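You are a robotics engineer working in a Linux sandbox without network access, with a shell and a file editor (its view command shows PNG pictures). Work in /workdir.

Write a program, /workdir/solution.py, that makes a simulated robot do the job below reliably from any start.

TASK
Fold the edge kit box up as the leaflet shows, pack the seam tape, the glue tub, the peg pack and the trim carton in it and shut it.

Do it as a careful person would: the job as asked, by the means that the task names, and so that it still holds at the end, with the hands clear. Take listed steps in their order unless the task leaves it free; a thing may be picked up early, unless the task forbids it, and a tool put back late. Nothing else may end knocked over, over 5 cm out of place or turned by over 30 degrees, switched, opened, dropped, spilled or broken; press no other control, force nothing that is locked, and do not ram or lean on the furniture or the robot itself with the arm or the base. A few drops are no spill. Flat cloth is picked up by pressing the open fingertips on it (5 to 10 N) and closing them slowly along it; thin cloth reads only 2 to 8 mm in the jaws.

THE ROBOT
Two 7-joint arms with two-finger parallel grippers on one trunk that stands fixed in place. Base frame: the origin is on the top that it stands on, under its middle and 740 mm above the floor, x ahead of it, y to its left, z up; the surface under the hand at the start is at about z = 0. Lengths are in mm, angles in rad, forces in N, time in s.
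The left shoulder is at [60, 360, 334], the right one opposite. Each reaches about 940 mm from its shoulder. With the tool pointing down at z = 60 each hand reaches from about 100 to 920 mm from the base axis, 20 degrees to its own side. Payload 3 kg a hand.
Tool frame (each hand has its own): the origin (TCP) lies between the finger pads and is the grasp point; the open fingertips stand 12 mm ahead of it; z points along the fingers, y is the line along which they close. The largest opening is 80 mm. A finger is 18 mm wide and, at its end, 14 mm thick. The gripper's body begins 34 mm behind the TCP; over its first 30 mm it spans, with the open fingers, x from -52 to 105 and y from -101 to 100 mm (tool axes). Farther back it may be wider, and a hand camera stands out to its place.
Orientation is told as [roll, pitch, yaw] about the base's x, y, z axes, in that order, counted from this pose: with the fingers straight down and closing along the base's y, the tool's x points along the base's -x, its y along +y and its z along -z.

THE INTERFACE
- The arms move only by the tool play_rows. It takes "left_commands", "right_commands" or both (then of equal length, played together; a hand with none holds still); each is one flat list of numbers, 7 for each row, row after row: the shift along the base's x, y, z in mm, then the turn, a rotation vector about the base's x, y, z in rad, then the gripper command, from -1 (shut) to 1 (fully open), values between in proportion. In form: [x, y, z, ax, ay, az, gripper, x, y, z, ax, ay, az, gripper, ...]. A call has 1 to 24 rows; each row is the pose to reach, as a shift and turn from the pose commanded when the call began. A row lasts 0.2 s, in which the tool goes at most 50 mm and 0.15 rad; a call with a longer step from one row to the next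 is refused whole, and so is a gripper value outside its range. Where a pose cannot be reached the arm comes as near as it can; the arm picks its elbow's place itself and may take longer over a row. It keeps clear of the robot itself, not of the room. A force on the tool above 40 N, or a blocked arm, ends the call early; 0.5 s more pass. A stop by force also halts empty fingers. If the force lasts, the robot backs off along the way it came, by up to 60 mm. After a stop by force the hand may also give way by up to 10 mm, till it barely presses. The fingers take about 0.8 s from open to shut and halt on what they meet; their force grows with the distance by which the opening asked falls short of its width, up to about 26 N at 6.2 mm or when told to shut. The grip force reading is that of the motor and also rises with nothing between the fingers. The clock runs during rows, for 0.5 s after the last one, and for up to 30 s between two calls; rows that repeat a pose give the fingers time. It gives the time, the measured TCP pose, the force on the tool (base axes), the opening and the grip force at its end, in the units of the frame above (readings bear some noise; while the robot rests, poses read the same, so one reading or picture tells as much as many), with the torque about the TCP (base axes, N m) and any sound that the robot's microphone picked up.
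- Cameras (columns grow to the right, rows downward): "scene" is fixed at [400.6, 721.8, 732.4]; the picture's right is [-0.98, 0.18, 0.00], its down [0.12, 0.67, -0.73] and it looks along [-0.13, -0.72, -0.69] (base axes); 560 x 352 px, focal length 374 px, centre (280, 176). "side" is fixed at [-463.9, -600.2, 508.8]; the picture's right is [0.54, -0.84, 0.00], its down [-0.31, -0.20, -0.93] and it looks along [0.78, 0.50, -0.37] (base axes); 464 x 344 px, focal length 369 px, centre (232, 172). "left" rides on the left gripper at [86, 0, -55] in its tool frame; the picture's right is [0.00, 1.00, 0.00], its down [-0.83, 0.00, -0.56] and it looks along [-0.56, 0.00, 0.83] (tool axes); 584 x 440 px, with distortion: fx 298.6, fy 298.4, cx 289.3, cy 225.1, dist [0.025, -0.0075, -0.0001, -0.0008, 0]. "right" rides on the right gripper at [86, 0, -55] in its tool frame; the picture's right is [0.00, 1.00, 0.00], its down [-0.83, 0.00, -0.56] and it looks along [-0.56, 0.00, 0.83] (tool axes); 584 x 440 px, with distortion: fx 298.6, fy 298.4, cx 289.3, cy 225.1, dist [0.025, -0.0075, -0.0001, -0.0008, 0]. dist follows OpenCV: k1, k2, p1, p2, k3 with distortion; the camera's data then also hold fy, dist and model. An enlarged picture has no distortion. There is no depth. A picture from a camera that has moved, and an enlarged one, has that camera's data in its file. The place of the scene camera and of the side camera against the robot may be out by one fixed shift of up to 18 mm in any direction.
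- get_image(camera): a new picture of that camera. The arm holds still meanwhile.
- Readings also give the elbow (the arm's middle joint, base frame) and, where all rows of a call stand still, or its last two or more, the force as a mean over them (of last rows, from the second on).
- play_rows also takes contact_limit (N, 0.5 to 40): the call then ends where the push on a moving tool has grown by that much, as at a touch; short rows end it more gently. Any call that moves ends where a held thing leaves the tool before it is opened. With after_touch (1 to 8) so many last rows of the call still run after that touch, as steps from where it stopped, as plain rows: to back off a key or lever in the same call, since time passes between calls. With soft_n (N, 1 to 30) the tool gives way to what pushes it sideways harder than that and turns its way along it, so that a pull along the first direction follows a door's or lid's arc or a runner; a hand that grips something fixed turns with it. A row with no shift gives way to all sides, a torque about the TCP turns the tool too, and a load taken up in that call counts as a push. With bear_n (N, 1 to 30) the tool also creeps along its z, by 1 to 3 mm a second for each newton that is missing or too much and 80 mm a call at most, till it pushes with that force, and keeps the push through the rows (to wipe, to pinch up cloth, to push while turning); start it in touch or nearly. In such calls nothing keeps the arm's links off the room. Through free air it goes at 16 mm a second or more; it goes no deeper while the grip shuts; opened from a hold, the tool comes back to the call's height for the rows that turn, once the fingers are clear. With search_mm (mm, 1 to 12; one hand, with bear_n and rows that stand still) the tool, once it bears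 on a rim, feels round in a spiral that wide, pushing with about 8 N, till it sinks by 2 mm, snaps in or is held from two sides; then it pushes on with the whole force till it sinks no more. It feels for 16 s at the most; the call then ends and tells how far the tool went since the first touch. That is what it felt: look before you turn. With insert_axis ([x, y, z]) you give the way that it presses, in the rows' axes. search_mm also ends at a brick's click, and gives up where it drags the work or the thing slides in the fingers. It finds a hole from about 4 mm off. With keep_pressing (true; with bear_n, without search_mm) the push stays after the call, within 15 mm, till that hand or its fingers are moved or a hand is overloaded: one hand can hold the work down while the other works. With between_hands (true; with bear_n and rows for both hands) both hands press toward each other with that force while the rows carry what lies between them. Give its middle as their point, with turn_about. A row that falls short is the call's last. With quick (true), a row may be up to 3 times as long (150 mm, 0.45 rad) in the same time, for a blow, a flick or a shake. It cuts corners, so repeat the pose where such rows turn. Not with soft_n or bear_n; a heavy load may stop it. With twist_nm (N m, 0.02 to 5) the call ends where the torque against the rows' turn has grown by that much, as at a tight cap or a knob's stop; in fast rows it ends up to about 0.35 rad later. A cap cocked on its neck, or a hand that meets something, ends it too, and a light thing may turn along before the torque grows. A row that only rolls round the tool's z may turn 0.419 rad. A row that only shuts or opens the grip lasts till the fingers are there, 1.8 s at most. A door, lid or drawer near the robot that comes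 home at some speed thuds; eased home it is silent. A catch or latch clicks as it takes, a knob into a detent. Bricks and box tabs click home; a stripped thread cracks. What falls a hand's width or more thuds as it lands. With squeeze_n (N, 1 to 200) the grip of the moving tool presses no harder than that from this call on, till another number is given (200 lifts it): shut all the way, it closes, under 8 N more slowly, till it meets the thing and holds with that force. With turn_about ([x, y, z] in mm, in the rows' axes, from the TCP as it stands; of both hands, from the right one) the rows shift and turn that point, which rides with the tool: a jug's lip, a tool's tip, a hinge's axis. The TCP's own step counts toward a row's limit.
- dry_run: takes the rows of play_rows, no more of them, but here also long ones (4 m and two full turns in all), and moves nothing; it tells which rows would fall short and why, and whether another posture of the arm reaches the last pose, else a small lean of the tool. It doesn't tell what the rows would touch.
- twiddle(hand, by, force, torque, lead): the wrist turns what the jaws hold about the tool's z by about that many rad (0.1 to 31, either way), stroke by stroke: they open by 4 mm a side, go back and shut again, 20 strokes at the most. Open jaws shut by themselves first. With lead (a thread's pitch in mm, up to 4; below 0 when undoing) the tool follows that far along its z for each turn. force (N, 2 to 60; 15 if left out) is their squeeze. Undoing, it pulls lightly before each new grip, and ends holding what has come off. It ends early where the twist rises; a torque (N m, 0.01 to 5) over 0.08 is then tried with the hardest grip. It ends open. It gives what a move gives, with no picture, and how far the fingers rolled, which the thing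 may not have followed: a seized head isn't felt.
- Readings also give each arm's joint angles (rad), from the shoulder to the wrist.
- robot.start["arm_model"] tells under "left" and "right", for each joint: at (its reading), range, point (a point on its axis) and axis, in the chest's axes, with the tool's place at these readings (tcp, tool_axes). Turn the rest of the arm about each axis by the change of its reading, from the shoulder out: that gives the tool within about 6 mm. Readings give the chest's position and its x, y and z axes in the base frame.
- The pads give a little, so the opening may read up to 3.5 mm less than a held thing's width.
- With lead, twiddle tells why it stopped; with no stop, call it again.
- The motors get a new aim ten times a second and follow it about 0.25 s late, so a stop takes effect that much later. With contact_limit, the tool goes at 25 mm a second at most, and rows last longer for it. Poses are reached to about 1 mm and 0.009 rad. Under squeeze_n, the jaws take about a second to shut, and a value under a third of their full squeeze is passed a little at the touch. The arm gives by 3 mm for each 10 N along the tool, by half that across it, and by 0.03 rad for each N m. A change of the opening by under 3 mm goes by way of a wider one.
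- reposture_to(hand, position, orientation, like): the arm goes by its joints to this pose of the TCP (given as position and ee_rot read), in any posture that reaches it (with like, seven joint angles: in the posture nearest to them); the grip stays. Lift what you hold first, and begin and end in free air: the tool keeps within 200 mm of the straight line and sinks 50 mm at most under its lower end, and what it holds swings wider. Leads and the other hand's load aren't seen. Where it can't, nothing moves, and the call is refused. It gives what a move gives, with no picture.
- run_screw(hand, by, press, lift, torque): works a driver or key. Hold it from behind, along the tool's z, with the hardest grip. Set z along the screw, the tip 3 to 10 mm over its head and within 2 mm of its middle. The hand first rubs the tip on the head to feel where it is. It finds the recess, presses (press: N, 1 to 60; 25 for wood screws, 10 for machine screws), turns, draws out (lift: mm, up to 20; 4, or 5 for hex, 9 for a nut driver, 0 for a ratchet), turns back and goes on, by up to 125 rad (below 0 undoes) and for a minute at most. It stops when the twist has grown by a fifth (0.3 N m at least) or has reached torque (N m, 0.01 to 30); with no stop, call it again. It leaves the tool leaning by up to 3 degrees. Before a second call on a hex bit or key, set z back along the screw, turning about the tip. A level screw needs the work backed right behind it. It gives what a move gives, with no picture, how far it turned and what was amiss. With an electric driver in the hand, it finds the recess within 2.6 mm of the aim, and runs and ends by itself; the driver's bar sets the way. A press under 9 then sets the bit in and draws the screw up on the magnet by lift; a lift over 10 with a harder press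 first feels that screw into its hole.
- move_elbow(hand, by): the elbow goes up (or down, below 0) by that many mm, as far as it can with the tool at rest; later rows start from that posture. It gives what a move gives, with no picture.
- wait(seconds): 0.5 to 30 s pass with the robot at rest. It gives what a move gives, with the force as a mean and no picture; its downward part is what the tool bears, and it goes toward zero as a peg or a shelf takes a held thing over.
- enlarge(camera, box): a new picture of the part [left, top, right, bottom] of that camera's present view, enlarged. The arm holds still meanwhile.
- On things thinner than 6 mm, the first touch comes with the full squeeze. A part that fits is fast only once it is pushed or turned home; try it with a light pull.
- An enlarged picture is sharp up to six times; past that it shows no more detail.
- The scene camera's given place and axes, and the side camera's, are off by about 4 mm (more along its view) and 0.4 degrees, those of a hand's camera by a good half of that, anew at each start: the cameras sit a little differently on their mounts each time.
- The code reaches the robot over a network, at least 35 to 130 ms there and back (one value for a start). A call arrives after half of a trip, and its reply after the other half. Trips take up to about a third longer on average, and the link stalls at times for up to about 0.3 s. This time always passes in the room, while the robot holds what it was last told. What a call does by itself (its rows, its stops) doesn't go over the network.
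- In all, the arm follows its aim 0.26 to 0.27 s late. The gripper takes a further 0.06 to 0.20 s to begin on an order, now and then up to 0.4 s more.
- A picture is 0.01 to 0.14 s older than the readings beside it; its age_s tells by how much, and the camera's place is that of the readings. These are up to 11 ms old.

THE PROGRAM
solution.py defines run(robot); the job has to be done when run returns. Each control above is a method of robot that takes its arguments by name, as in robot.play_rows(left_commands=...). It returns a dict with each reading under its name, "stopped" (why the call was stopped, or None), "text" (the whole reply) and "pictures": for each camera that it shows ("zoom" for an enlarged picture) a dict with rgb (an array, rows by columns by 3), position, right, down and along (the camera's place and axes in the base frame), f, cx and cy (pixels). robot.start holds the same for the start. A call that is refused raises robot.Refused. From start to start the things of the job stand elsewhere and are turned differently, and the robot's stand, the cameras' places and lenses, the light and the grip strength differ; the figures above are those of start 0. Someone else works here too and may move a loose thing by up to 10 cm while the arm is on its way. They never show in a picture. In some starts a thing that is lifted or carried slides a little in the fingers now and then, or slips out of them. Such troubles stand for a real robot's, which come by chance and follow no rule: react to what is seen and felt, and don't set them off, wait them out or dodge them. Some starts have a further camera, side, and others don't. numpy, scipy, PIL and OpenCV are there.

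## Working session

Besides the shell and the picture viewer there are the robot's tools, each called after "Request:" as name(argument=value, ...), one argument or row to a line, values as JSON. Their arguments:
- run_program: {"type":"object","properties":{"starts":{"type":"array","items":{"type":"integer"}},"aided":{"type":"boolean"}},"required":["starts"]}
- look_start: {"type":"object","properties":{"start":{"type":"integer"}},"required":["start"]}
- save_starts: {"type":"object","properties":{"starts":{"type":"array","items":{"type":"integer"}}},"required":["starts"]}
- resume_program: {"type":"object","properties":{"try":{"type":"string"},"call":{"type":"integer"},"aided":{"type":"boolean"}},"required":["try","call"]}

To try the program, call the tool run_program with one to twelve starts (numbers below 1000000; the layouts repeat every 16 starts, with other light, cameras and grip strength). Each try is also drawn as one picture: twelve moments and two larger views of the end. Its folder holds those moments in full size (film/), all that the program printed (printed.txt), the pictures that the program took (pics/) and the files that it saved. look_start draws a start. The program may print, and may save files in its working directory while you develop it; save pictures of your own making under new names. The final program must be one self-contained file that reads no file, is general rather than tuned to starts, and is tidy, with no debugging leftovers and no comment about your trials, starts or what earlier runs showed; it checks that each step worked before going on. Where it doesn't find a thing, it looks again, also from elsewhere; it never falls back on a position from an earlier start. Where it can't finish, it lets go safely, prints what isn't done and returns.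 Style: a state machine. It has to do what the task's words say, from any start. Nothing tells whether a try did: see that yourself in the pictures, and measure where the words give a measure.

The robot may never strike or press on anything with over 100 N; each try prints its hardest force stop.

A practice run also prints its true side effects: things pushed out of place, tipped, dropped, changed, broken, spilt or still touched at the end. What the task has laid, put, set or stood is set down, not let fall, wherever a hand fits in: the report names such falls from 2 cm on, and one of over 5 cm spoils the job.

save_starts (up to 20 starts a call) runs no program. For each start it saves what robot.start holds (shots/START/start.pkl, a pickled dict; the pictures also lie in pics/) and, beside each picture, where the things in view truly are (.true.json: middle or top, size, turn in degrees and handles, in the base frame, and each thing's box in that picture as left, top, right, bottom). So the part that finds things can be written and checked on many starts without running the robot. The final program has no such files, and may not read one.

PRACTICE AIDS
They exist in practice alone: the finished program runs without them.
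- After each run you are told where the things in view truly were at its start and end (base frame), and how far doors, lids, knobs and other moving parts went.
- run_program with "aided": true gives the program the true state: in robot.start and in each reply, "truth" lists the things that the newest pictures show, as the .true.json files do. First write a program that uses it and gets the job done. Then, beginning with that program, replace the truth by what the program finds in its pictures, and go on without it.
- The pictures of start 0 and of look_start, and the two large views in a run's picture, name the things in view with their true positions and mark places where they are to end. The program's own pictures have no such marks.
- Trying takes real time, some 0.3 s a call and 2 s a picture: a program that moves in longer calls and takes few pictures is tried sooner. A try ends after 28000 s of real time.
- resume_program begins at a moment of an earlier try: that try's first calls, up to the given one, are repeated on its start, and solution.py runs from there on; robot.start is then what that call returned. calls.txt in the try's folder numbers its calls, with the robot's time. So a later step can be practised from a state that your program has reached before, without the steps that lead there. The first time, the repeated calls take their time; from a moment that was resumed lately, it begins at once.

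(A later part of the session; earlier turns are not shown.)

```bash
cd /workdir; cat base.py; cat steps.py
```

```text
import numpy as np, math, json, time
from scipy.spatial.transform import Rotation as Rot
np.set_printoptions(precision=1,suppress=True,linewidth=200)
R0=np.diag([-1.,1.,-1.])
HANDS=('left','right')
LOG=open('log.txt','w')
def log(*a): print(*a,file=LOG,flush=True)
def rot_of(rpy): return Rot.from_euler('xyz',rpy).as_matrix()@R0
def rv(v): return Rot.from_rotvec(v).as_matrix()
def Rz(a): return rv([0,0,a])
def Ry(a): return rv([0,a,0])
def Rx(a): return rv([a,0,0])
D=math.radians
def cosd(a): return math.cos(D(a))
def sind(a): return math.sin(D(a))
STRICT=[True]
class B:
    def __init__(s,robot):
        s.r=robot; s.last=dict(robot.start); s.p={}; s.R={}; s.g={}; s.n=0
        for h in HANDS:
            s.sync(h); s.g[h]=min(1,max(-1,robot.start[h+'_grip_width']/40-1))
            if s.g[h]<-0.9: s.g[h]=-1
    def sync(s,h):
        s.p[h]=np.array(s.last[h+'_position'],float); s.R[h]=rot_of(s.last[h+'_ee_rot'])
    def pos(s,h): return np.array(s.last[h+'_position'],float)
    def rot(s,h): return rot_of(s.last[h+'_ee_rot'])
    def force(s,h): return np.array(s.last.get(h+'_mean force',s.last[h+'_force']),float)
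    def dense(s,h,wps,step,ang):
        K=[(s.p[h],s.R[h],s.g[h])]
        for w in wps: K.append((np.array(w[0],float),w[1],w[2] if len(w)>2 else K[-1][2]))
        A=[Rot.from_matrix(b[1]@a[1].T).as_rotvec() for a,b in zip(K,K[1:])]
        L=[max(np.linalg.norm(b[0]-a[0])/step,np.linalg.norm(w)/ang,1.0 if np.linalg.norm(b[0]-a[0])+np.linalg.norm(w)<1e-6 else 0) for a,b,w in zip(K,K[1:],A)]
        C=np.r_[0,np.cumsum(L)]; T=C[-1]; ts=[]; t=0; v=0; v0=min(1,5/step)
        while t<T-1e-6:
            v=min(1,v+max(v0,0.34),max(v0,0.4*(T-t))); t=min(T,t+v); ts.append(t)
        out=[]
        for t in ts:
            i=min(len(L)-1,max(0,int(np.searchsorted(C,t-1e-9)-1))); u=(t-C[i])/max(L[i],1e-9)
            out.append((K[i][0]+(K[i+1][0]-K[i][0])*u,rv(A[i]*u)@K[i][1],K[i+1][2]))
        return out
    def rows(s,h,ws):
        return [float(x) for p,R,g in ws for x in list(p-s.p[h])+list(Rot.from_matrix(R@s.R[h].T).as_rotvec())+[g]]
    def play(s,step=35,ang=0.12,left=None,right=None,**kw):
        P={h:s.dense(h,w,step,ang) for h,w in(('left',left),('right',right)) if w is not None}
        n=max(len(v) for v in P.values())
        for h in P: P[h]+=[P[h][-1]]*(n-len(P[h]))
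        for i in range(0,n,24):
            s.last=s.r.play_rows(**{h+'_commands':s.rows(h,P[h][i:i+24]) for h in P},**kw); s.n+=1
            for h in P: s.p[h],s.R[h],s.g[h]=P[h][i:i+24][-1]
            short='out of reach' in s.last['text']
            if s.last['stopped'] or 'bear_n' in kw or short:
                for h in P: s.sync(h)
            t=s.last['text']; extra=[l for l in t.split('\n') if not l.startswith(('left_','right_','clock','chest','left joints','right joints','stops so'))]
            extra=[l[:200] for l in extra if l and 'as much as was asked' not in l]
            if extra: log('   NOTE',extra)
            if short and STRICT[0]: raise RuntimeError('reach')
            if s.last['stopped'] or short: break
        for h in P:
            if np.linalg.norm(s.force(h))<2.5 and np.linalg.norm(s.pos(h)-s.p[h])>2.5: log('   resync',h,s.pos(h)-s.p[h]); s.sync(h)
        return s.last
    def posture(s,h,p,R):
        sg=1 if h=='right' else -1; a=sg*math.atan2(p[1]+360*sg,p[0]-60)
        q7=a-sg*math.atan2(-R[1,0],-R[0,0]); q7=(q7+3.9)%(2*math.pi)-3.9
        t=s.last['clock']
        s.last=s.r.reposture_to(hand=h,position=[float(v) for v in p],orientation=[float(v) for v in Rot.from_matrix(R@R0).as_euler('xyz')],like=[a,-0.3,0,2.6,0,0.8,float(np.clip(q7,-3.5,2))]); s.n+=1
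        s.sync(h); log('   posture',h,s.last[h+'_joint angles'],round(s.last['clock']-t,1),s.pos(h)-p)
    def move(s,h,p,R=None,g=None,**kw):
        return s.play(**{h:[(p,s.R[h] if R is None else R,s.g[h] if g is None else g)]},**kw)
    def still(s,h,n=3,g=None,**kw):
        return s.play(step=1,**{h:[(s.p[h],s.R[h],s.g[h] if g is None else g)]*n},**kw)
    def fix(s,h,p,R):
        for _ in range(2):
            e=p-s.pos(h); E=R@s.rot(h).T
            if np.linalg.norm(e)<0.25: break
            s.move(h,s.p[h]+e,E@s.R[h],step=2)
        s.p[h]=np.array(p); s.R[h]=R
def angles(r):
    t=r.get('truth') or []
    o={x['name'][13:].replace('right','R').replace('left','L').replace(' ',''):x['now'] for x in t if 'now' in x}
    b=[x for x in t if x['name']=='edge kit box']
    return ' '.join(f'{k}={v:.1f}' for k,v in sorted(o.items()) if abs(v)>0.5)+(f" | box {b[0]['centre'][0]:.0f},{b[0]['centre'][1]:.0f} {b[0]['yaw']:.0f}"+(f" t{b[0]['tilt']}" if b[0]['tilt'] else '') if b else '')
class Box:
    def __init__(s,r):
        b=[x for x in r['truth'] if x['name']=='edge kit box'][0]
        s.o=np.array([b['centre'][0],b['centre'][1],0.]); s.yaw=D(b['yaw']); s.Q=Rz(s.yaw)
    def P(s,x,y,z): return s.o+s.Q@np.array([x,y,z],float)
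    def loc(s,p): return s.Q.T@(p-s.o)
    def R(s,yaw=0,lean=0,toward=0):
        t=D(toward); return s.Q@rv(np.array([-math.sin(t),math.cos(t),0])*D(lean))@Rz(D(yaw))@R0
    def tip(s,x,y,z,R): return (s.P(x,y,z)-12*R[:,2],R)
def look(b,cam,box=None):
    r=b.r.get_image(camera=cam) if box is None else b.r.enlarge(camera=cam,box=box)
    b.n+=1; b.last['truth']=r['truth']; return r
def zoom_at(b,cam,P,half):
    pic=b.r.start['pictures'][cam]
    d=np.array(P)-pic['position']; z=d@pic['along']
    u=pic['cx']+pic['f']*(d@pic['right'])/z; v=pic['cy']+pic['f']*(d@pic['down'])/z
    h=half*pic['f']/z
    return look(b,cam,[int(u-h*1.5),int(v-h),int(u+h*1.5),int(v+h)])
def report(b,X,tag):
    f=lambda v:'('+','.join(f'{x:.1f}' for x in v)+')'
    log(b.n,tag,*[h[0].upper()+f(X.loc(b.pos(h)+12*b.rot(h)[:,2]))+' F'+f(X.Q.T@b.force(h)) for h in('right','left')],'|',angles(b.last))
def ang(b,name):
    for x in b.last.get('truth') or []:
        if x['name']=='edge kit box '+name: return x['now']
    return float('nan')
# ---------- geometry
def mir(P): return [(-x,y) for x,y in P][::-1]
_E=[(89.5,78.5),(134,78.5),(134,114),(124,134),(89.5,134)]
_W=[(81.5,135),(95,140),(106,150),(115,163),(121.5,180),(121.5,260),(81.5,277)]
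def rect(x0,x1,y0,y1): return [(x0,y0),(x1,y0),(x1,y1),(x0,y1)]
PAN={'base':(None,None,None,rect(-86.5,86.5,-81.5,81.5)),
 'right side':('base',(86.5,0),(1,0),rect(86.5,135.5,-78.5,78.5)),'left side':('base',(-86.5,0),(-1,0),rect(-135.5,-86.5,-78.5,78.5)),
 'right back ear':('right side',(0,78.5),(0,1),_E),'left back ear':('left side',(0,78.5),(0,1),mir(_E)),
 'right front ear':('right side',(0,-78.5),(0,-1),[(x,-y) for x,y in _E]),'left front ear':('left side',(0,-78.5),(0,-1),[(-x,-y) for x,y in _E]),
 'front wall':('base',(0,-81.5),(0,-1),rect(-87,87,-130.5,-81.5)),'wall top':('front wall',(0,-130.5),(0,-1),rect(-84,84,-137.4,-130.5)),
 'inner wall':('wall top',(0,-137.4),(0,-1),[(-81,-184),(81,-184),(83,-137.4),(-83,-137.4)]),
 'back wall':('base',(0,81.5),(0,1),rect(-86.5,86.5,81.5,130.5)),'lid':('back wall',(0,130.5),(0,1),rect(-81.5,81.5,130.5,283.4)),
 'right lid wing':('lid',(81.5,0),(1,0),_W),'left lid wing':('lid',(-81.5,0),(-1,0),mir(_W)),
 'lid flap':('lid',(0,283.4),(0,1),[(-77,283.4),(77,283.4),(65,323.4),(-65,323.4)])}
def frames(A):
    T={'base':(np.eye(3),np.zeros(3))}
    for n,(par,h,u,_) in PAN.items():
        if par:
            h=np.array([*h,1.5]); Q=rv(np.array([u[1],-u[0],0])*D(A.get(n,0))); R,t=T[par]; T[n]=(R@Q,t+R@(h-Q@h))
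    return T
def outline(n,step=5):
    P=np.array(PAN[n][3],float); o=[]
    for a,b in zip(P,np.roll(P,-1,0)):
        k=max(1,int(np.linalg.norm(b-a)/step)); o+=[a+(b-a)*i/k for i in range(k)]
    return np.c_[np.array(o),np.full(len(o),1.5)]
OUT={n:outline(n) for n in PAN}
HB={'body':((0,0,-67),(20,102,33)),'mid':((0,0,-72),(31,55,28)),'small':((-40,0,-61),(12,18,19)),'cam':((90,0,-62),(15,18,18)),'brk':((50,0,-76),(30,8,12))}
def hand_sdf(P,p,R):
    L=(P-p)@R; o={}
    for n,(c,h) in HB.items():
        q=np.abs(L-c)-h; o[n]=(np.linalg.norm(np.maximum(q,0),axis=1)+np.minimum(q.max(1),0)).min()
    o['wrist']=(np.linalg.norm(L-np.c_[np.zeros((len(L),2)),np.clip(L[:,2],-225,-135)],axis=1)-46).min()
    n=min(o,key=o.get); return o[n],n
def _hp():
    o=[]
    for c,h in HB.values():
        g=[np.linspace(-v,v,max(2,int(v/6)+1)) for v in h]; G=np.array(np.meshgrid(*g)).reshape(3,-1).T
        o.append(G[(np.abs(np.abs(G)-h)<1e-6).sum(1)>=2]+c)
    o.append([(46*math.cos(a),46*math.sin(a),z) for a in np.arange(0,6.28,0.4) for z in range(-260,-100,25)])
    return np.vstack(o)
HP=_hp()
KNOWN={}
def remember(r):
    for x in r.get('truth') or []:
        if 'now' in x: KNOWN[x['name'][13:]]=x['now']
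def clearance(b,X):
    remember(b.last); T=frames(KNOWN); s=''
    H={h:(b.pos(h),b.rot(h)) for h in HANDS}
    for h,o in(HANDS,HANDS[::-1]):
        d,n=hand_sdf(HP@H[o][1].T+H[o][0],*H[h])
        if d<12: s+=f' !{h}.{n}-hand {d:.0f}'
        for pn in PAN:
            d,n=hand_sdf((OUT[pn]@T[pn][0].T+T[pn][1])@X.Q.T+X.o,*H[h])
            if d<4: s+=f' !{h[0]}.{n}-{pn} {d-1.5:.0f}'
    return s
def short(A):
    ab=lambda n:''.join(w[0] for w in n.split()).upper() if n not in('lid',) else 'LID'
    return ' '.join(f'{ab(k)}={v:.0f}' for k,v in A.items() if abs(v)>1.5)
T00=time.time()
def rep(b,X,tag,hs=HANDS):
    if type(b.r).__name__=='Fake':
        if not tag.startswith(('edge','handover','lift')): log(f't{b.last["clock"]:.0f}',tag[:22].ljust(22),b.r.take(),clearance(b,X),'L',b.last['left_joint angles'],'R',b.last['right_joint angles'])
        return
    f=lambda v:'('+','.join(f'{x:.1f}' for x in v)+')'
    c=clearance(b,X); bx=[x for x in b.last.get('truth') or [] if x['name']=='edge kit box']
    log(f'{b.n} t{b.last["clock"]:.0f}/{time.time()-T00:.0f}',tag,*[h[0].upper()+f(X.loc(b.pos(h)+12*b.rot(h)[:,2]))+' F'+f(X.Q.T@b.force(h)) for h in hs],'|',short({k:KNOWN[k] for k in PAN if k in KNOWN}),
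        f"| {bx[0]['centre'][0]:.0f},{bx[0]['centre'][1]:.0f},{bx[0]['yaw']:.0f}"+(f" t{bx[0]['tilt']}" if bx[0]['tilt'] else '') if bx else '',c,f"q5 {b.last['left_joint angles'][4]:.1f},{b.last['right_joint angles'][4]:.1f} el {np.linalg.norm(np.subtract(b.last['left_elbow'],b.last['right_elbow'])):.0f}")
def true_box(r):
    remember(r); X=Box(r); T=frames(KNOWN); a=[];w=[]
    C={'right side':(111,0),'left side':(-111,0),'front wall':(0,-106),'back wall':(0,106),'lid':(0,207),'wall top':(0,-134),'lid flap':(0,303.4)}
    for x in r['truth']:
        n=x['name'][13:]
        if x['name']=='edge kit box': a.append((0,0)); w.append(x['centre'][:2])
        elif n in C: a.append((T[n][0]@[*C[n],1.5]+T[n][1])[:2]); w.append(x['centre'][:2])
    if len(a)>2:
        a=np.array(a,float); w=np.array(w,float); a0=a-a.mean(0); w0=w-w.mean(0)
        X.yaw=math.atan2((a0[:,0]*w0[:,1]-a0[:,1]*w0[:,0]).sum(),(a0*w0).sum()); X.Q=Rz(X.yaw); X.o=np.r_[w.mean(0),0]-X.Q@np.r_[a.mean(0),0]
    return X
def wait(b,t): b.last=b.r.wait(seconds=t); b.n+=1
DOWN=[0,0,-1]
class Fail(Exception): pass
def hold(b,X,h,x,y,R,z=3,F=25,high=110):
    b.play(**{h:[X.tip(x,y,high,R)+(-1,),X.tip(x,y,z+10,R)]})
    b.move(h,*X.tip(x,y,z-8,R),contact_limit=3,step=2)
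    b.still(h,4,bear_n=F,keep_pressing=True,insert_axis=DOWN); rep(b,X,'hold',[h])
def up(b,h,z):
    b.sync(h); b.move(h,[*b.p[h][:2],z],step=20)
class Crease:
    """frame on a hinge: u outward, v along, z up"""
    def __init__(s,X,x,y,deg,cam_in,w,m=1):
        s.o=X.P(x,y,0); s.Q=X.Q@Rz(D(deg)); s.base=R0 if cam_in else Rz(math.pi)@R0; s.m=m; s.g=w/40-1
        s.half=w/2+12.3; s.ax=[float(v) for v in -s.Q[:,0]]
    def corner(s,k): return s.base.T@np.array([-8.5,k*s.m*s.half,-12])
    def pose(s,k,p,yaw=0,roll=0,lean=0):
        R=s.Q@Rz(D(yaw*s.m))@Rx(D(roll*s.m))@Ry(D(lean))@s.base
        return (s.o+s.Q@np.array(p,float)-R@s.corner(k),R,s.g)
    def where(s,b,h,k): return s.Q.T@(b.pos(h)+b.rot(h)@s.corner(k)-s.o)
def lift(b,X,h,C,L,plan,F0=8,high=110):
    v=C.m*C.half; ya=math.degrees(2.7/C.half); ro=math.degrees(2.3/C.half); kw=dict(insert_axis=C.ax)
    b.play(**{h:[C.pose(1,[L+6,v,high],ya),C.pose(1,[L+6,v,7],ya)]})
    P=C.pose(1,[L+4,v,1.0],ya,-0.5); b.move(h,*P,step=1.5); b.fix(h,*P[:2])
    b.move(h,b.p[h]-10*C.Q[:,0],step=0.8,contact_limit=2.5)
    b.still(h,5,bear_n=F0,**kw); a=C.where(b,h,1); rep(b,X,f'edge {a}',[h])
    a=a+[0,0,4.5]
    b.play(**{h:[C.pose(1,a,ya,ro-0.5),C.pose(1,a,0,ro-0.5)]},step=1,ang=0.016*52/C.half,bear_n=F0,**kw)
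    a=C.where(b,h,-1); th=math.degrees(4.5/L)
    b.move(h,*C.pose(-1,a,-ya,ro-0.5),step=1,ang=0.018*52/C.half,bear_n=F0,**kw); a0=C.where(b,h,-1); rep(b,X,f'handover {a0}',[h])
    for t,F,st in plan:
        n=4; pts=[b.p[h]+C.Q@[L*(cosd(u)-cosd(th)),0,L*(sind(u)-sind(th))] for u in np.linspace(th,t,n+1)[1:]]; th=t
        b.play(**{h:[(p,b.R[h]) for p in pts]},step=st,bear_n=F,**kw); a=C.where(b,h,-1); rep(b,X,f'lift {t} {a}',[h])
        if b.force(h)@C.Q[:,0]<1.2: raise Fail('lift')
    return a0[0]-L
def fold_pose(C,L,t,du,d=10,lean_max=20):
    lam=float(np.clip((t-60)/78*lean_max,0,lean_max))
    if t<=90+lam: p=np.array([L*cosd(t)+1.5*sind(t)-d*sind(lam),0,1.5+L*sind(t)-1.5*cosd(t)-d*cosd(lam)])
    else: p=np.array([(L-d)*cosd(t)+1.5*sind(t),0,1.5+(L-d)*sind(t)-1.5*cosd(t)])
    return C.pose(0,p+[du,0,0],lean=lam)
def side(b,X,s):
    RH=X.R(0,10,120) if s>0 else X.R(-180,15,50)
    C=Crease(X,86.5*s,-20,0 if s>0 else 180,True,80,m=s)
    b.play(left=[X.tip(-45*s,45,70,RH)+(-1,)],right=[C.pose(0,[60,0,70])])
    hold(b,X,'left',-45*s,45,RH,high=30)
    du=lift(b,X,'right',C,49,((14,11,1.3),(35,12,2)),high=30)
    b.play(right=[fold_pose(C,49,t,du,d=min(10,5+(t-45)/8),lean_max=22) for t in range(45,141,5)],step=5); wait(b,6); rep(b,X,'over')
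    b.play(right=[fold_pose(C,49,t,du,lean_max=22) for t in range(135,59,-15)],step=8); rep(b,X,'let go',['right'])
    b.sync('left'); b.play(**{h:[([*b.p[h][:2],120],b.R[h])] for h in HANDS},step=20)
def put(X,p,R,c): return (X.P(*p)-R@np.array(c,float),R)
def ear_pose(X,sx,sy,f,off=0,w=45,z=30):
    e=np.array([-sx*sind(f),sy*cosd(f)]); n=np.array([sx*cosd(f),sy*sind(f)])
    r=np.interp(f,[0,60,90,90.01,130],[40,44,48,35.7,40])
    c=np.array([86.5*sx,78.5*sy])+r*e+(1.5+off)*n
    R=X.R(-90*sy,np.interp(f,[0,100],[0,20]),90*sy)
    if sx<0: R=Ry(D(np.interp(f,[0,70],[8,0])))@R
    return put(X,(*c,z),R,(-8.5,sx*sy*(w/2+(12.3 if f>90 else 0)),12))+(w/40-1,)
def ear(b,X,sx,sy,top,G=None):
    h,o=('right','left') if sy<0 else ('left','right'); y=-25*sy
    RH=lambda X:X.R(90*sy,15,-90*sy); P=ear_pose(G or X,sx,sy,0,20)
    b.play(**{h:[(P[0]+[0,0,55],)+P[1:]],o:[X.tip(90*sx,y,80,RH(X))+(0,)]})
    b.play(**{o:[X.tip(90*sx,y,24,RH(X))]},step=20)
    b.play(**{o:[X.tip(86.5*sx,y,24,RH(X))+(-1,)]*5},squeeze_n=200); rep(b,X,f'pinch {b.last[o+"_grip_width"]}')
    if G:
        X=G; b.play(**{o:[X.tip(86.5*sx,y,24.5,RH(X))]},step=10,ang=0.04); rep(b,X,'carried')
    b.play(**{h:[P]},step=20)
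    b.play(**{h:[ear_pose(X,sx,sy,f) for f in np.linspace(0,top,29)]},step=6); rep(b,X,f'ear')
    wait(b,4)
    b.play(**{h:[ear_pose(X,sx,sy,f) for f in np.linspace(top,60,8)]},step=10); rep(b,X,'back')
    b.still(o,3,g=0)
    b.play(**{k:[(b.p[k]+[0,0,55],b.R[k])] for k in HANDS},step=20); rep(b,X,'let go')
def roll_pt(f,r):
    return np.array([-81.5+7*sind(f/2)+r*sind(f)-1.5*cosd(f),50.5+7*cosd(f/2)+r*cosd(f)+1.5*sind(f)])
def front(b,X):
    h='right'; RH=X.R(-180,15,90); C=Crease(X,0,-81.5,-90,False,80,m=-1); L=105.5
    b.play(left=[X.tip(-35,52,95,RH)+(-1,)],right=[C.pose(0,[L+8,0,70])])
    hold(b,X,'left',-35,52,RH,high=30,z=6)
    du=lift(b,X,h,C,L,((8,7,1.5),(19,6,2.2),(30,4.5,2.5)),high=30)
    P=[]
    for t in range(35,91,5):
        k=float(np.clip((t-45)/45,0,1)); R=X.R(90*(1+k),10*k,-45); d=np.interp(t,[30,55],[5,13])
        reach=8.5*cosd(90*k)+6.15*sind(90*k)
        P.append(put(X,(46,-81.5-du-(L-1)*cosd(t)-1.5*sind(t)-reach,1.5+(L-1)*sind(t)-d),R,(0,-46.15,12)))
    for q in(P[:3],P[3:8],P[8:]):
        b.play(right=q,step=8); rep(b,X,'rise')
    lead=lambda f,r:put(X,(46,*(roll_pt(f,r)-[du,0])),R,(0,-52.3,12))
    for fs in((10,20,30),(40,50,60),(70,80,88)):
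        b.play(right=[lead(f,33) for f in fs],step=4); rep(b,X,f'roll {fs[-1]}')
def tuck(b,X):
    h='right'
    pad=lambda y,z,w,l:put(X,(46,y,z),X.R(180,l,-60),(0,-w/2,12))+(w/40-1,)
    b.play(right=[pad(-53+2*u,54-6*u,80-30*u,10) for u in np.linspace(0,1,7)[1:]],step=1.5); rep(b,X,'narrow')
    b.play(right=[pad(-50,38,46,6)],step=2.5); rep(b,X,'down')
    b.play(right=[pad(-54,24,36,0)],step=2.5); rep(b,X,'down')
    b.sync('left'); b.play(left=[(b.p['left']+[0,0,25],b.R['left'])],step=20); rep(b,X,'holder off')
    b.play(right=[pad(-86+w,24,w,0) for w in(32,28,24,20,16)],step=1); rep(b,X,f'close {b.last["right_grip_width"]} {b.last["right_finger_force"]}')
    b.still(h,6,g=-1,squeeze_n=200); rep(b,X,f'shut {b.last["right_grip_width"]} {b.last["right_finger_force"]}')
    b.still(h,4,g=-0.3); rep(b,X,'open')
def fake(b): return type(b.r).__name__=='Fake'
def assume(b,**A):
    if fake(b): KNOWN.update({k.replace('_',' '):v for k,v in A.items()})
def now(b,X,cam=None):
    if fake(b): return X
    if cam: look(b,cam)
    return true_box(b.last)
def home(b,X,yl,yr):
    W={}
    for h,y,yaw in(('left',170,yl),('right',-170,yr)):
        a=math.degrees(math.atan2(-b.R[h][1,0],-b.R[h][0,0])); a=(a+(250 if h=='left' else 110))%360-(250 if h=='left' else 110); e=yaw+math.degrees(X.yaw)
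        p=np.array([310,y,260.]); W[h]=[(b.p[h]+(p-b.p[h])*u,Rz(D(a+(e-a)*u))@R0) for u in(1/3,2/3,1)]
    b.play(**W,ang=0.14)
    for h in HANDS:
        q=b.last[h+'_joint angles']
        if abs(q[2])>0.04 or abs(q[4])>0.08: b.posture(h,b.p[h],b.R[h])
    rep(b,X,'home')
def pinch_side(b,X,h,sx,y,R):
    b.play(**{h:[X.tip(87*sx,y,80,R(X))+(-0.2,),X.tip(87*sx,y,24,R(X))]},step=20)
    b.play(**{h:[X.tip(86.5*sx,y,24,R(X))+(-1,)]*4},squeeze_n=200); rep(b,X,f'pinch {b.last[h+"_grip_width"]}')
def back_ear(b,X,sx,top=156):
    h='left'; P=ear_pose(X,sx,1,0,15)
    b.play(left=[(P[0]+[0,0,55],)+P[1:],P],step=25)
    b.play(left=[ear_pose(X,sx,1,f) for f in np.linspace(0,top,31)],step=6); rep(b,X,f'ear')
    wait(b,4)
    b.play(left=[ear_pose(X,sx,1,f) for f in np.linspace(top,70,8)],step=10); rep(b,X,'back')
    b.play(left=[(b.p[h]+[0,0,55],b.R[h])],step=20)
def crease(b,X,h,C,L,plan,top,o,hx,hy,RH,lean=18,rest=50):
    b.play(**{o:[X.tip(hx,hy,90,RH)+(-1,)],h:[C.pose(0,[L+10,0,70])]})
    hold(b,X,o,hx,hy,RH,high=30)
    du=lift(b,X,h,C,L,plan,high=30)
    b.play(**{h:[fold_pose(C,L,t,du,d=min(10,5+(t-45)/8),lean_max=lean) for t in np.linspace(45,top,20)]},step=5); wait(b,5); rep(b,X,'over')
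    b.play(**{h:[fold_pose(C,L,t,du,lean_max=lean) for t in np.linspace(top,rest,6)]},step=8); rep(b,X,'let go',[h])
    b.sync(o); b.play(**{k:[([*b.p[k][:2],120],b.R[k])] for k in HANDS},step=20)
WING=((14,13,1.2),(35,13,1.8))
def flap(b,X):
    crease(b,X,'left',Crease(X,0,283.4,90,False,80,m=1),40,WING,160,'right',3,165,X.R(93,14,-118),rest=75,lean=21)
def wing(b,X,s):
    if s<0: crease(b,X,'left',Crease(X,-81.5,220,180,False,44,m=-1),40,WING,156,'right',45,164,X.R(160,7,180),rest=70,lean=14)
    else: crease(b,X,'left',Crease(X,81.5,220,0,False,44,m=1),40,WING,156,'right',-45,163,X.R(45,10,-125),rest=70,lean=20)
def behind(X,y,z,lean,w=40,x=0):
    """left hand, fingers side by side: their front edge at (y, z)"""
    return put(X,(x,y,z),X.R(-90,lean,90),(-8.5,0,12))+(w/40-1,)
def before(X,y,z,lean,w=40,x=0):
    return put(X,(x,y,z),X.R(90,lean,-90),(-8.5,0,12))+(w/40-1,)
def raise_wall(b,X,last=(90,98,106)):
    P=lambda t:behind(X,81.5+np.interp(t,[0,8,25,40],[222,214,207,203])*cosd(t),2+np.interp(t,[0,25,40],[216,208,203])*sind(t)-np.interp(t,[50,70],[0,9]),np.interp(t,[30,70],[0,10]))
    b.play(left=[behind(X,312,70,0),behind(X,312,6,0)],step=25)
    b.play(left=[behind(X,308,2.5,0),behind(X,300,2.5,0)],step=3); rep(b,X,'flap touched',['left'])
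    for ts in((3,6,10,15),(20,25,30,40),(50,60,70,80),last):
        if not ts: break
        b.play(left=[P(t) for t in ts],step=6 if ts[0]<10 else 12); rep(b,X,f'raise {ts[-1]}')
    wait(b,4)
    b.play(left=[P(t) for t in np.linspace((last or [80])[-1],(last or [80])[-1]*0.45,6)],step=15); rep(b,X,'let go',['left'])
    b.play(left=[(b.p['left']+X.Q@[0,10,50],b.R['left'])])
def chain(al,be,s,ps=0,r=0):
    """point on the outside of the lid (s from its hinge) or of the flap (r from its hinge)"""
    u=lambda a:np.array([cosd(a),sind(a)]); a=al+be; last=a+ps if r else a
    return np.array([81.5,1.5])+49*u(al)+s*u(a)+r*u(a+ps)+1.5*u(last-90)
def lift_lid(b,X,a0=0,b0=0,ps=61,yaw=0):
    def P(al,be,d,g=-1,off=0):
        y,z=chain(al,be,153)-1.5*np.array([sind(al+be),-cosd(al+be)])+(28+off)*np.array([cosd(d),sind(d)])
        return (X.P(0,y,z),X.R(yaw,90-d,90),g)
    d=max(80,a0+b0+ps+8)
    b.play(left=[P(a0,b0,d,-0.1,60),P(a0,b0,d,-0.1)],step=25)
    b.play(left=[P(a0,b0,d)]*4,squeeze_n=200); rep(b,X,f'flap pinch {b.last["left_grip_width"]}')
    b.play(left=[P(a0+5,12,d+5),P(25,20,97),P(40,22,105)],step=8); rep(b,X,'lifted')
    b.play(left=[P(52,22,110),P(64,22,115)],step=10); rep(b,X,'lifted'); wait(b,3)
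    b.play(left=[P(50,18,108),P(38,12,100)],step=10); rep(b,X,'eased')
    b.play(left=[P(38,12,100,0.3)]*3); b.play(left=[P(38,12,95,0.3,60)],step=20); rep(b,X,'free')
def corner(X,al,be,s,lean):
    return behind(X,*chain(al,be,s),lean)
def swing(b,X,a0,b0,s=100):
    y,z=chain(a0,b0,153)
    b.play(left=[behind(X,y+45,z+70,15),behind(X,y+35,z-25,22)],step=25)
    low=lambda al,be:behind(X,*(chain(al,be,153)-14*np.array([cosd(68),sind(68)])),22)
    b.play(left=[low(a0,b0),low(a0+8,b0+6),low(48,18)],step=10); rep(b,X,'raise 66')
    b.play(left=[corner(X,60,20,138,22),corner(X,70,22,130,22),corner(X,85,22,118,22),corner(X,90,25,110,22)],step=12); rep(b,X,'raise 115')
    b.play(left=[corner(X,90,36,s,20)],step=8); rep(b,X,'swing 36')
    b.still('right',3,g=-0.3); b.play(right=[(b.p['right']-50*b.R['right'][:,2],b.R['right']),before(X,-125,110,15)],step=20); look(b,'right'); rep(b,X,'holder off')
    for t in(48,58,68): b.play(left=[corner(X,90,t,s,15)],step=8); rep(b,X,f'swing {t}',['left'])
    look(b,'right'); look(b,'left'); look(b,'scene')
def tuck_flap(b,X,ps=51):
    Rp=lambda X,y,z:put(X,(35,y,z),X.R(90,33,-68),(-8.5,0,12))+(-1,)
    b.still('right',3,g=-0.3); b.play(right=[X.tip(86.5,-70,70,X.R(90,28,-90)),Rp(X,-125,110)],step=20); rep(b,X,'holder off')
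    for t in(48,58,66): b.play(left=[behind(X,*chain(90,t,93),15,x=-20*(t-36)/30)],step=8)
    X=now(b,X,'right'); rep(b,X,'swung')
    F=lambda be,ps,r=24:Rp(X,*chain(90,be,152.9,ps,r))
    p=F(67,ps+4); b.play(right=[(p[0]+X.Q@[0,-8,14],)+p[1:]],step=20); b.play(right=[p],step=4); rep(b,X,'caught')
    b.play(left=[(b.p['left']+X.Q@[0,10,20],b.R['left']),behind(X,95,90,22,x=-10),behind(X,92,36,22,x=-10)],step=20); b.play(left=[behind(X,83.5,36,22,x=-10)],step=4); rep(b,X,'backed')
    for be,ps in((69,68),(70,80),(70,92),(70,105),(74,104),(77,101),(80,98)):
        b.play(right=[F(be,ps)],step=3); rep(b,X,f'flap {be} {ps}')
    b.play(right=[(b.p['right']+X.Q@[0,-8,4],b.R['right']),Rp(X,-80,100)],step=20); rep(b,X,'above'); wait(b,3); look(b,'right'); rep(b,X,'above')
    b.play(right=[Rp(X,-50,98)],step=20)
    b.move('right',*Rp(X,-50,58),step=5); rep(b,X,'pressed')
    b.still('right',8,bear_n=10,insert_axis=DOWN); rep(b,X,'pressed')
    b.sync('right'); b.play(**{h:[(b.p[h]+[0,0,80],b.R[h])] for h in HANDS},step=20); look(b,'right'); rep(b,X,'off')
    for k in range(3): wait(b,20); rep(b,X,'later')
def edge_pose(X,x,y,z,R):
    return (X.P(x,y,z)-R@np.array([-8.5,0,12]),R)
def mkbox(x,y,d):
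    X=Box.__new__(Box); X.o=np.array([x,y,0.]); X.yaw=D(d); X.Q=Rz(X.yaw); return X
def drag(b,X,G,lean=35,ys=-75.2):
    h='right'; R=X.R(90,lean,90)
    b.play(right=[edge_pose(X,0,ys,50,R)+(1,),edge_pose(X,0,ys,8,R)],step=25); b.fix(h,*edge_pose(X,0,ys,8,R))
    b.move(h,*edge_pose(X,0,ys,-3,R),contact_limit=3,step=1)
    b.still(h,3,bear_n=4,insert_axis=DOWN)
    b.still(h,4,g=-1,squeeze_n=15)
    e=X.loc(b.pos(h)+b.rot(h)@[-8.5,0,12]); log('slot grip',e,b.force(h),b.last['right_grip_width'])
    b.move(h,b.p[h]+[0,0,3],step=2)
    b.move(h,*edge_pose(G,e[0],e[1],e[2]+3,G.R(90,lean,90)),step=10,ang=0.04); rep(b,G,'moved',[h]); log(b.last['right_grip_width'])
    b.move(h,b.p[h]-[0,0,2],step=2); b.still(h,3,g=1); up(b,h,120)
def safe(f):
    def run(robot):
        b=B(robot)
        try: f(b)
        except (Fail,RuntimeError) as e: log('FAILED',e)
    return run

def carry(b,X,G,sx=1,lean=18,keep=False):
    RH=lambda X:X.R(90,lean,-90)
    pinch_side(b,X,'right',sx,-45,RH)
    b.play(right=[G.tip(86.5*sx,-45,24.5,RH(G))],step=12,ang=0.04); rep(b,G,'carried')
    if not keep:
        b.still('right',3,g=-0.2); b.play(right=[(b.p['right']+[0,0,70],b.R['right'])],step=20)
def straddle(X,A,Bp,yaw=0,x=0):
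    d=np.array(A)-Bp; w=float(np.hypot(*d)); l=math.degrees(math.atan2(d[1],d[0]))
    return put(X,(x,*A),X.R(yaw,l,-90),(0,w/2*(1 if yaw==0 else -1),12))+(w/40-1,)
def shut(b,X,yaw=0):
    wide=lambda al,be,s,w=80,l=0:straddle(X,chain(al,be,s),chain(al,be,s)-w*np.array([cosd(l),sind(l)]),yaw)
    p=wide(54,44,135); b.play(right=[(p[0]+X.Q@[0,15,60],)+p[1:]],step=30); b.play(right=[(p[0]+X.Q@[0,15,0],)+p[1:]],step=15); rep(b,X,'behind lid')
    b.play(right=[p,wide(65,48,133),wide(78,52,130),wide(88,56,127),wide(90,62,125),wide(90,68,125)],step=6); X=now(b,X,'right'); rep(b,X,'swung')
    b.play(left=[behind(X,110,100,25),behind(X,100,36,25)],step=20); b.play(left=[behind(X,83.5,36,25)],step=2); rep(b,X,'backed')
    S=lambda be,ps,r=20:straddle(X,chain(90,be,125),chain(90,be,152.9,ps,r),yaw)
    b.play(right=[wide(90,68,125,w,0) for w in(70,60,50)],step=2); rep(b,X,'narrow')
    for be,ps,r in((68,62,20),(68,75,20),(68,90,20),(68,106,20),(73,106,18),(77,103,16),(80,99,16)):
        b.play(right=[S(be,ps,r)],step=2); rep(b,X,f'flap {be} {ps}')
    b.play(right=[wide(90,80,125,w,l) for w,l in((40,20),(50,14),(60,10))],step=2); rep(b,X,'flap free')
    b.play(left=[behind(X,100,36,25)],step=6)
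    b.play(right=[wide(90,85,125,60,8),wide(90,89.5,125,60,8)],step=2); rep(b,X,'down')
    b.still('right',8,bear_n=10,insert_axis=DOWN); rep(b,X,'pressed'); wait(b,4)
    b.sync('right'); b.play(**{h:[(b.p[h]+[0,0,30],b.R[h])] for h in HANDS},step=5); rep(b,X,'off')
    b.play(**{h:[(b.p[h]+[0,0,130],b.R[h])] for h in HANDS},step=25); look(b,'right'); rep(b,X,'off')
    for k in range(3): wait(b,15); rep(b,X,'later')

def wing_lift(b,X):
    def P(al,be,tilt,g=-1,off=0):
        y,z=chain(al,be,120)+(33.5+off)*np.array([-sind(al+be),cosd(al+be)])
        return (X.P(81.5,y,z),X.R(-90,tilt,-90),g)
    b.play(left=[P(0,0,9,-0.2,55),P(0,0,9,-0.2)],step=25)
    b.play(left=[P(0,0,9)]*5,squeeze_n=14); rep(b,X,f'wing pinch {b.last["left_grip_width"]}')
    b.play(left=[P(1,6,11),P(4,14,14),P(14,20,19)],step=6); rep(b,X,'lifted')
    b.play(left=[P(28,20,22),P(42,20,26),P(54,20,30)],step=8); rep(b,X,'lifted'); wait(b,3)
    b.play(left=[P(44,16,25),P(32,12,18),P(24,8,14)],step=8); rep(b,X,'eased')
    b.play(left=[P(24,8,14,-0.2)]*3); b.play(left=[P(24,8,14,-0.2,60)],step=20); rep(b,X,'free')
def close(b,X,a0,b0,s=94):
    y,z=chain(a0,b0,153); xl=-10
    cn=lambda al,be,s,l:behind(X,*chain(al,be,s),l,w=60,x=xl)
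    b.play(left=[behind(X,y+35,z+70,10,60,xl),behind(X,y+25,z-25,20,60,xl)],step=25)
    low=lambda al,be:behind(X,*(chain(al,be,153)-16*np.array([cosd(70),sind(70)])),20,60,xl)
    b.play(left=[low(a0,b0),low(a0+8,b0+6),low(40,15),low(48,18)],step=10); rep(b,X,'raise 66')
    b.play(left=[cn(60,20,136,22),cn(70,22,128,22),cn(85,22,115,22),cn(90,25,105,24)],step=12); rep(b,X,'raise 115')
    b.play(left=[cn(90,38,s,28)],step=8); rep(b,X,'swing 38')
    Rp=lambda y,z:put(X,(0,y,z),X.R(90,41,-90),(8.5,0,12))+(0.5,)
    b.still('right',3,g=-0.3); b.play(right=[X.tip(86.5,-72,75,X.R(90,28,-90)),Rp(-84,80),Rp(-79,60)],step=20); rep(b,X,'holder off')
    b.move('right',*Rp(-79,46),contact_limit=3,step=2); b.still('right',4,bear_n=12,keep_pressing=True,insert_axis=DOWN); rep(b,X,'standing')
    for t in(50,60,68,72,76,80,83): b.play(left=[cn(90,t,s,28)],step=4); rep(b,X,f'swing {t}')
    b.sync('right'); b.play(right=[(b.p['right']+X.Q@[0,-4,12],b.R['right']),Rp(-125,90)],step=6); look(b,'right'); rep(b,X,'right off')
    b.play(left=[cn(90,87,s,28),cn(90,89.5,s,28)],step=2); rep(b,X,'down')
    b.still('left',8,bear_n=10,insert_axis=DOWN); rep(b,X,'pressed'); wait(b,4)
    b.sync('left')
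    for dz in(3,3,4,10): b.play(left=[(b.p['left']+[0,0,dz],b.R['left'])],step=2); wait(b,1); rep(b,X,'easing',['left'])
    b.play(left=[(b.p['left']+X.Q@[0,40,130],b.R['left'])],step=25); look(b,'left'); rep(b,X,'off')
    for k in range(2): wait(b,20); rep(b,X,'later')
def tuck_lid(b,X,ps=51,s=94,xl=-15,xr=20,ll=22,lr=30):
    cn=lambda be:behind(X,*chain(90,be,s),ll,w=40,x=xl)
    Rp=lambda y,z:put(X,(xr,y,z),X.R(90,lr,-90),(-8.5,0,12))+(-0.5,)
    F=lambda be,ps,r=26:Rp(*chain(90,be,152.9,ps,r))
    p=F(66,ps); b.play(left=[cn(66)],step=4); b.play(right=[(p[0]+X.Q@[0,-12,14],)+p[1:]],step=20); rep(b,X,'near')
    for be,ps,r in((66,ps,26),(67,70,26),(68,88,26),(69,105,26),(73,105,24),(77,102,20),(81,98,11)):
        b.play(left=[cn(be)],right=[F(be,ps,r)],step=3); rep(b,X,f'flap {be} {ps}')
    b.play(right=[(b.p['right']+X.Q@[0,-10,3],b.R['right']),Rp(-125,95)],step=10); look(b,'right'); rep(b,X,'right off')
    b.play(left=[cn(86),cn(91)],step=2); rep(b,X,'down')
    b.still('left',8,bear_n=8,insert_axis=DOWN); rep(b,X,'pressed'); wait(b,4)
    b.sync('left')
    for dz in(3,2,3,10): b.play(left=[(b.p['left']+[0,0,dz],b.R['left'])],step=2); wait(b,1); rep(b,X,'easing',['left'])
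    b.play(left=[(b.p['left']+X.Q@[0,60,130],b.R['left'])],step=25); look(b,'left'); rep(b,X,'off')
    for k in range(4): wait(b,20); rep(b,X,f'later {angles(b.last)}')
```

```bash
cd /workdir; cat src/10_geometry.py; cat src/20_vision.py
```

```text
"""Fold the edge kit box, pack four things in it and shut it.

Lengths are in mm and angles in degrees. The box frame has its origin on the table under the middle of the
box's floor, with y toward the lid and z up.
"""
import math
from collections import namedtuple

import cv2
import numpy as np
from scipy.spatial.transform import Rotation


class Trouble(Exception):
    """A step did not work."""


# ---------------------------------------------------------------- geometry

HANDS = ('left', 'right')
TOOL_DOWN = np.diag([-1.0, 1.0, -1.0])
DOWN = np.array([0.0, 0.0, -1.0])
TIP = 12.0            # the fingertips stand this far ahead of the TCP
FINGER_HALF = 8.5     # half the width of a fingertip
FINGER_THICK = 12.3
CAMERA = np.array([86.0, 0.0, -55.0])
CAMERA_TILT = 34.0

Pose = namedtuple('Pose', 'p R opening', defaults=[None])


def cos(angle):
    return math.cos(math.radians(angle))


def sin(angle):
    return math.sin(math.radians(angle))


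def heading(angle):
    return np.array([cos(angle), sin(angle)])


def wrap(angle, middle=0.0, period=360.0):
    return (angle - middle + period / 2) % period - period / 2 + middle


def turn(axis, angle):
    return cv2.Rodrigues(np.asarray(axis, float) * math.radians(angle))[0]


def turn_z(angle):
    return turn((0, 0, 1), angle)


def rotvec(R):
    return Rotation.from_matrix(R).as_rotvec()


def yaw_of(R):
    return math.degrees(math.atan2(-R[1, 0], -R[0, 0]))


def moved(pose, shift, opening=None):
    return Pose(pose.p + shift, pose.R, pose.opening if opening is None else opening)


def raised(pose, height, opening=None):
    return moved(pose, -height * DOWN, opening)


class Frame:
    """A place and a heading on the table."""

    def __init__(self, x=0.0, y=0.0, yaw=0.0):
        self.o, self.yaw, self.Q = np.array([x, y, 0.0]), yaw, turn_z(yaw)

    def point(self, p):
        return np.asarray(p, float) @ self.Q.T + self.o

    def local(self, p):
        return (np.asarray(p, float) - self.o) @ self.Q

    def child(self, x, y, yaw=0.0):
        return Frame(*self.point((x, y, 0))[:2], self.yaw + yaw)

    def tool(self, yaw, lean=0.0, toward=0.0):
        """Fingers down, turned by yaw, with the wrist leaning toward the given heading."""
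        return self.Q @ turn((-sin(toward), cos(toward), 0), lean) @ turn_z(yaw) @ TOOL_DOWN

    def put(self, p, R, opening=None, at=(0.0, 0.0, TIP)):
        """The pose that brings the tool's point `at` to p."""
        return Pose(self.point(p) - R @ np.asarray(at, float), R, opening)


BASE = Frame()


def rectangle(x0, x1, y0, y1):
    return [(x0, y0), (x1, y0), (x1, y1), (x0, y1)]


def box_panels():
    """name: (parent, a point of the hinge, the outward direction, the outline in the flat blank)"""
    ear = [(89.5, 78.5), (134, 78.5), (134, 115), (124.5, 135), (89.5, 135)]
    wing = [(81.5, 135), (95, 140), (106, 150), (115, 163), (121.5, 180), (121.5, 260), (81.5, 277)]
    panels = {
        'floor': (None, None, None, rectangle(-86.5, 86.5, -81.5, 81.5)),
        'front wall': ('floor', (0, -81.5), (0, -1), rectangle(-86.5, 86.5, -130.5, -81.5)),
        'wall top': ('front wall', (0, -130.5), (0, -1), rectangle(-84, 84, -137.4, -130.5)),
        'inner wall': ('wall top', (0, -137.4), (0, -1), [(-81, -184), (81, -184), (83, -137.4), (-83, -137.4)]),
        'back wall': ('floor', (0, 81.5), (0, 1), rectangle(-86.5, 86.5, 81.5, 130.5)),
        'lid': ('back wall', (0, 130.5), (0, 1), rectangle(-81.5, 81.5, 130.5, 283.4)),
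        'flap': ('lid', (0, 283.4), (0, 1), [(-77, 283.4), (77, 283.4), (65, 323.4), (-65, 323.4)]),
    }
    for side, s in (('left', -1), ('right', 1)):
        panels[side + ' side'] = ('floor', (86.5 * s, 0), (s, 0), rectangle(86.5 * s, 135.5 * s, -78.5, 78.5))
        panels[side + ' wing'] = ('lid', (81.5 * s, 0), (s, 0), [(s * x, y) for x, y in wing])
        for end, t in (('front', -1), ('back', 1)):
            panels[f'{side} {end} ear'] = (side + ' side', (0, 78.5 * t), (0, t), [(s * x, t * y) for x, y in ear])
    return panels


PANELS = box_panels()
CARD = 3.0


def panel_frames(folds):
    """Each panel's turn and shift in the box frame, for the given fold angles."""
    frames = {}
    for name, (parent, hinge, out, _) in PANELS.items():
        if parent is None:
            frames[name] = (np.eye(3), np.zeros(3))
        else:
            pivot, Q = np.array([*hinge, CARD / 2]), turn((out[1], -out[0], 0), folds.get(name, 0.0))
            R, t = frames[parent]
            frames[name] = (R @ Q, t + R @ (pivot - Q @ pivot))
    return frames


def plates(folds):
    """The corners of every panel, on both its faces, in the box frame."""
    return [np.array([(x, y, z) for z in (0, CARD) for x, y in PANELS[name][3]]) @ R.T + t
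            for name, (R, t) in panel_frames(folds).items()]


def rim_samples(spacing=7.0):
    """Points along every panel's rim: the panel's number, the point and the rim's direction."""
    rows = []
    for k, (_, _, _, outline) in enumerate(PANELS.values()):
        corners = np.array(outline, float)
        for a, b in zip(corners, np.roll(corners, -1, axis=0)):
            length = np.linalg.norm(b - a)
            n = int(length / spacing)
            rows += [(k, *(a + (b - a) * (i + 1) / (n + 1)), z, *(b - a) / length, 0)
                     for i in range(n) for z in (0, CARD)]
    rows = np.array(rows)
    return rows[:, 0].astype(int), rows[:, 1:4], rows[:, 4:]


RIM_PANEL, RIM_POINT, RIM_WAY = rim_samples()


def rims(box, folds):
    """The rim samples and their directions in the base frame."""
    R, t = (np.array(part)[RIM_PANEL] for part in zip(*panel_frames(folds).values()))
    return box.point(np.einsum('nij,nj->ni', R, RIM_POINT) + t), np.einsum('nij,nj->ni', R, RIM_WAY) @ box.Q.T


# ---------------------------------------------------------------- vision

def sample(image, uv, outside=0.0):
    """Bilinear look-up at the pixel places uv, an array of rows by columns by 2."""
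    uv = (uv - 0.5).astype(np.float32)
    return cv2.remap(image, uv[..., 0], uv[..., 1], cv2.INTER_LINEAR, borderValue=(outside,) * 3)


class View:
    """A hand camera's picture. `seat` is that camera's mounting error: a shift in mm, then a turn in degrees."""

    def __init__(self, picture, seat):
        self.seat = seat
        self.origin = np.array(picture['position'], float)
        self.axes = np.array([picture[k] for k in ('right', 'down', 'along')], float)
        self.axes = Rotation.from_matrix(self.axes).as_matrix()
        self.focal = np.array([picture['f'], picture.get('fy', picture['f'])])
        self.centre = np.array([picture['cx'], picture['cy']])
        self.dist = picture.get('dist', np.zeros(5))
        self.rgb = cv2.GaussianBlur(picture['rgb'].astype(np.float32), (0, 0), 0.7)
        red, green, blue = cv2.split(self.rgb)
        self.warmth = red - blue
        self.tint = self.warmth / (red + green + blue + 30)
        self.hue, self.saturation, self.value = cv2.split(cv2.cvtColor(self.rgb / 255, cv2.COLOR_RGB2HSV))
        self.table = self.coloured(204, 17, 0.12)
        self.card = self.coloured(36, 13, 0.2)

    def coloured(self, hue, spread, saturation):
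        near = np.abs(wrap(self.hue - hue)) < spread
        return (near & (self.saturation > saturation) & (self.value > 0.08)).astype(np.float32)

    def project(self, points):
        q = ((points - self.origin) @ self.axes.T - self.seat[:3]) @ turn(self.seat[3:], 1.0)
        x, y = (np.clip(q[..., k] / np.maximum(q[..., 2], 1.0), -1.6, 1.6) for k in (0, 1))
        k1, k2, p1, p2, k3 = self.dist
        r2 = x * x + y * y
        gain = 1 + r2 * (k1 + r2 * (k2 + r2 * k3))
        bent = (x * gain + 2 * p1 * x * y + p2 * (r2 + 2 * x * x), y * gain + p1 * (r2 + 2 * y * y) + 2 * p2 * x * y)
        return np.stack(bent, -1) * self.focal + self.centre

    def silhouette(self, bodies, zoom=1):
        """The mask of convex bodies, each given by its corners."""
        mask = np.zeros(np.multiply(self.hue.shape, zoom), np.uint8)
        for corners in bodies:
            hull = cv2.convexHull(np.int32((self.project(corners) * zoom - 0.5) * 16))
            cv2.fillConvexPoly(mask, hull, 1, shift=4)
        return mask

    def edges(self, box, folds, reach):
        """Seek the card's edge against the table within `reach` pixels of the box's expected outline.

        Gives the rim samples at which it is found, the normals there and the places found, and all rim samples
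        at which it should show.
        """
        points, ways = rims(box, folds)
        uv = self.project(points)
        along = self.project(points + ways) - uv
        normal = along[:, ::-1] * (1, -1) / (np.linalg.norm(along, axis=1, keepdims=True) + 1e-9)
        mask = self.silhouette([box.point(plate) for plate in plates(folds)], zoom=4)
        steps = np.array([-4, -2, -0.5, 0.5, 2, 4])
        covered = sample(mask, 4 * (uv[:, None] + steps[:, None] * normal[:, None]), 1) > 0
        ahead = ~covered[:, 3:].any(1) & covered[:, :3].all(1)
        behind = ~covered[:, :3].any(1) & covered[:, 3:].all(1)
        normal[behind] *= -1
        index = np.flatnonzero(ahead | behind)
        if not len(index):
            return index, normal[index], uv[index], index
        uv, normal = uv[index], normal[index]
        steps = np.arange(-reach - 3, reach + 3.1, 0.5)
        line = uv[:, None] + steps[:, None] * normal[:, None]
        warmth, tint = sample(self.warmth, line), sample(self.tint, line)
        table, card = sample(self.table, line), sample(self.card, line)
        drop = (warmth[:, 4:-8] - warmth[:, 8:-4]) * (card[:, :-12] > 0.5) * (tint[:, 12:] < -0.02)
        best, row = drop.argmax(1), np.arange(len(index))
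        window = warmth[row[:, None], best[:, None] + np.arange(2, 11)]
        share = (window - window[:, -1:]) / np.maximum(window[:, :1] - window[:, -1:], 1e-3)
        offset = steps[best + 2] + 0.5 * np.clip(share, 0, 1).sum(1) - 0.25 - EDGE_BLOOM
        found = drop[row, best] > 8
        in_sight = (table + card)[:, [2 * reach, 2 * reach + 12]].min(1) > 0.5
        return index[found], normal[found], (uv + offset[:, None] * normal)[found], index[found | in_sight]


EDGE_BLOOM = 0.0   # the bright card looks larger than it is by this many pixels
Fit = namedtuple('Fit', 'box folds matched share')


def fit_box(views, box, folds, free=(), seats=(), reaches=(14, 8, 4, 3, 3)):
    """Fit the box's place, the free fold angles and the given camera seats to the card's outline."""
    def unpack(x):
        for k, seat in enumerate(seats):
            seat[:] = x[3 + len(free) + 6 * k:][:6]
        return Frame(*x[:3]), {**folds, **dict(zip(free, x[3:]))}

    def misses(x, seen):
        points = rims(*unpack(x))[0]
        return np.concatenate([((view.project(points[index]) - uv) * normal).sum(1)
                               for view, (index, normal, uv, _) in zip(views, seen)])

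    prior = np.array([*box.o[:2], box.yaw] + [folds.get(name, 0.0) for name in free] + [0.0] * 6 * len(seats))
    spread = np.array([30, 30, 10] + [8] * len(free) + [1, 1, 2, 0.1, 0.1, 0.1] * len(seats))
    x = prior.copy()
    for reach in reaches:
        seen = [view.edges(*unpack(x), reach) for view in views]
        miss = misses(x, seen)
        slope = np.stack([(misses(x + step, seen) - miss) / 0.05 for step in 0.05 * np.eye(len(x))], 1)
        change = np.zeros(len(x))
        for scale in np.geomspace(reach, reach / 4, 5):
            weighted = slope.T / (1 + ((miss + slope @ change) / scale) ** 2)
            change = -np.linalg.solve(weighted @ slope + np.diag(spread ** -2.0),
                                      weighted @ miss + (x - prior) / spread ** 2)
        x += change
    matched = int((np.abs(misses(x, seen)) < 1.3).sum())
    return Fit(*unpack(x), matched, matched / max(1, sum(len(s[3]) for s in seen)))


class TableMap:
    """A grid on the table onto which the pictures are laid."""
    CELL = 4.0
    CORNER = np.array([-120.0, -860.0])
    SHAPE = (210, 380)

    @classmethod
    def places(cls, height=0.0):
        grid = np.stack(np.indices(cls.SHAPE), -1) * cls.CELL + cls.CORNER
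        return np.dstack([grid, np.full(cls.SHAPE, height)])

    @classmethod
    def layers(cls, views, pick, height=0.0):
        places = cls.places(height)
        return np.array([sample(pick(view), view.project(places)) for view in views])

    @classmethod
    def at(cls, layer, points):
        cell = np.clip(np.round((points[..., :2] - cls.CORNER) / cls.CELL), 0, np.subtract(cls.SHAPE, 1)).astype(int)
        return layer[cell[..., 0], cell[..., 1]]


def search_box(views, folds):
    """The rough place at which the box's footprint best covers the card that is seen."""
    evidence = np.clip(TableMap.layers(views, lambda view: view.card - 2 * view.table).sum(0), -1, 1)
    radius, best = 90, (-np.inf, None)
    for yaw in range(-180, 180, 5):
        print_ = np.zeros((2 * radius + 1,) * 2, np.uint8)
        for plate in plates(folds):
            cells = (plate @ turn_z(yaw).T)[:, 1::-1] / TableMap.CELL + radius
            cv2.fillConvexPoly(print_, cv2.convexHull(np.int32(np.round(cells))), 1)
        kernel = 2.0 * print_ - cv2.dilate(print_, np.ones((11, 11), np.uint8))
        score = cv2.filter2D(evidence, -1, kernel.astype(np.float32), borderType=cv2.BORDER_CONSTANT)
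        if score.max() > best[0]:
            cell = np.unravel_index(score.argmax(), score.shape)
            best = (score.max(), Frame(*(TableMap.CORNER + np.multiply(cell, TableMap.CELL)), yaw))
    return best[1]
```

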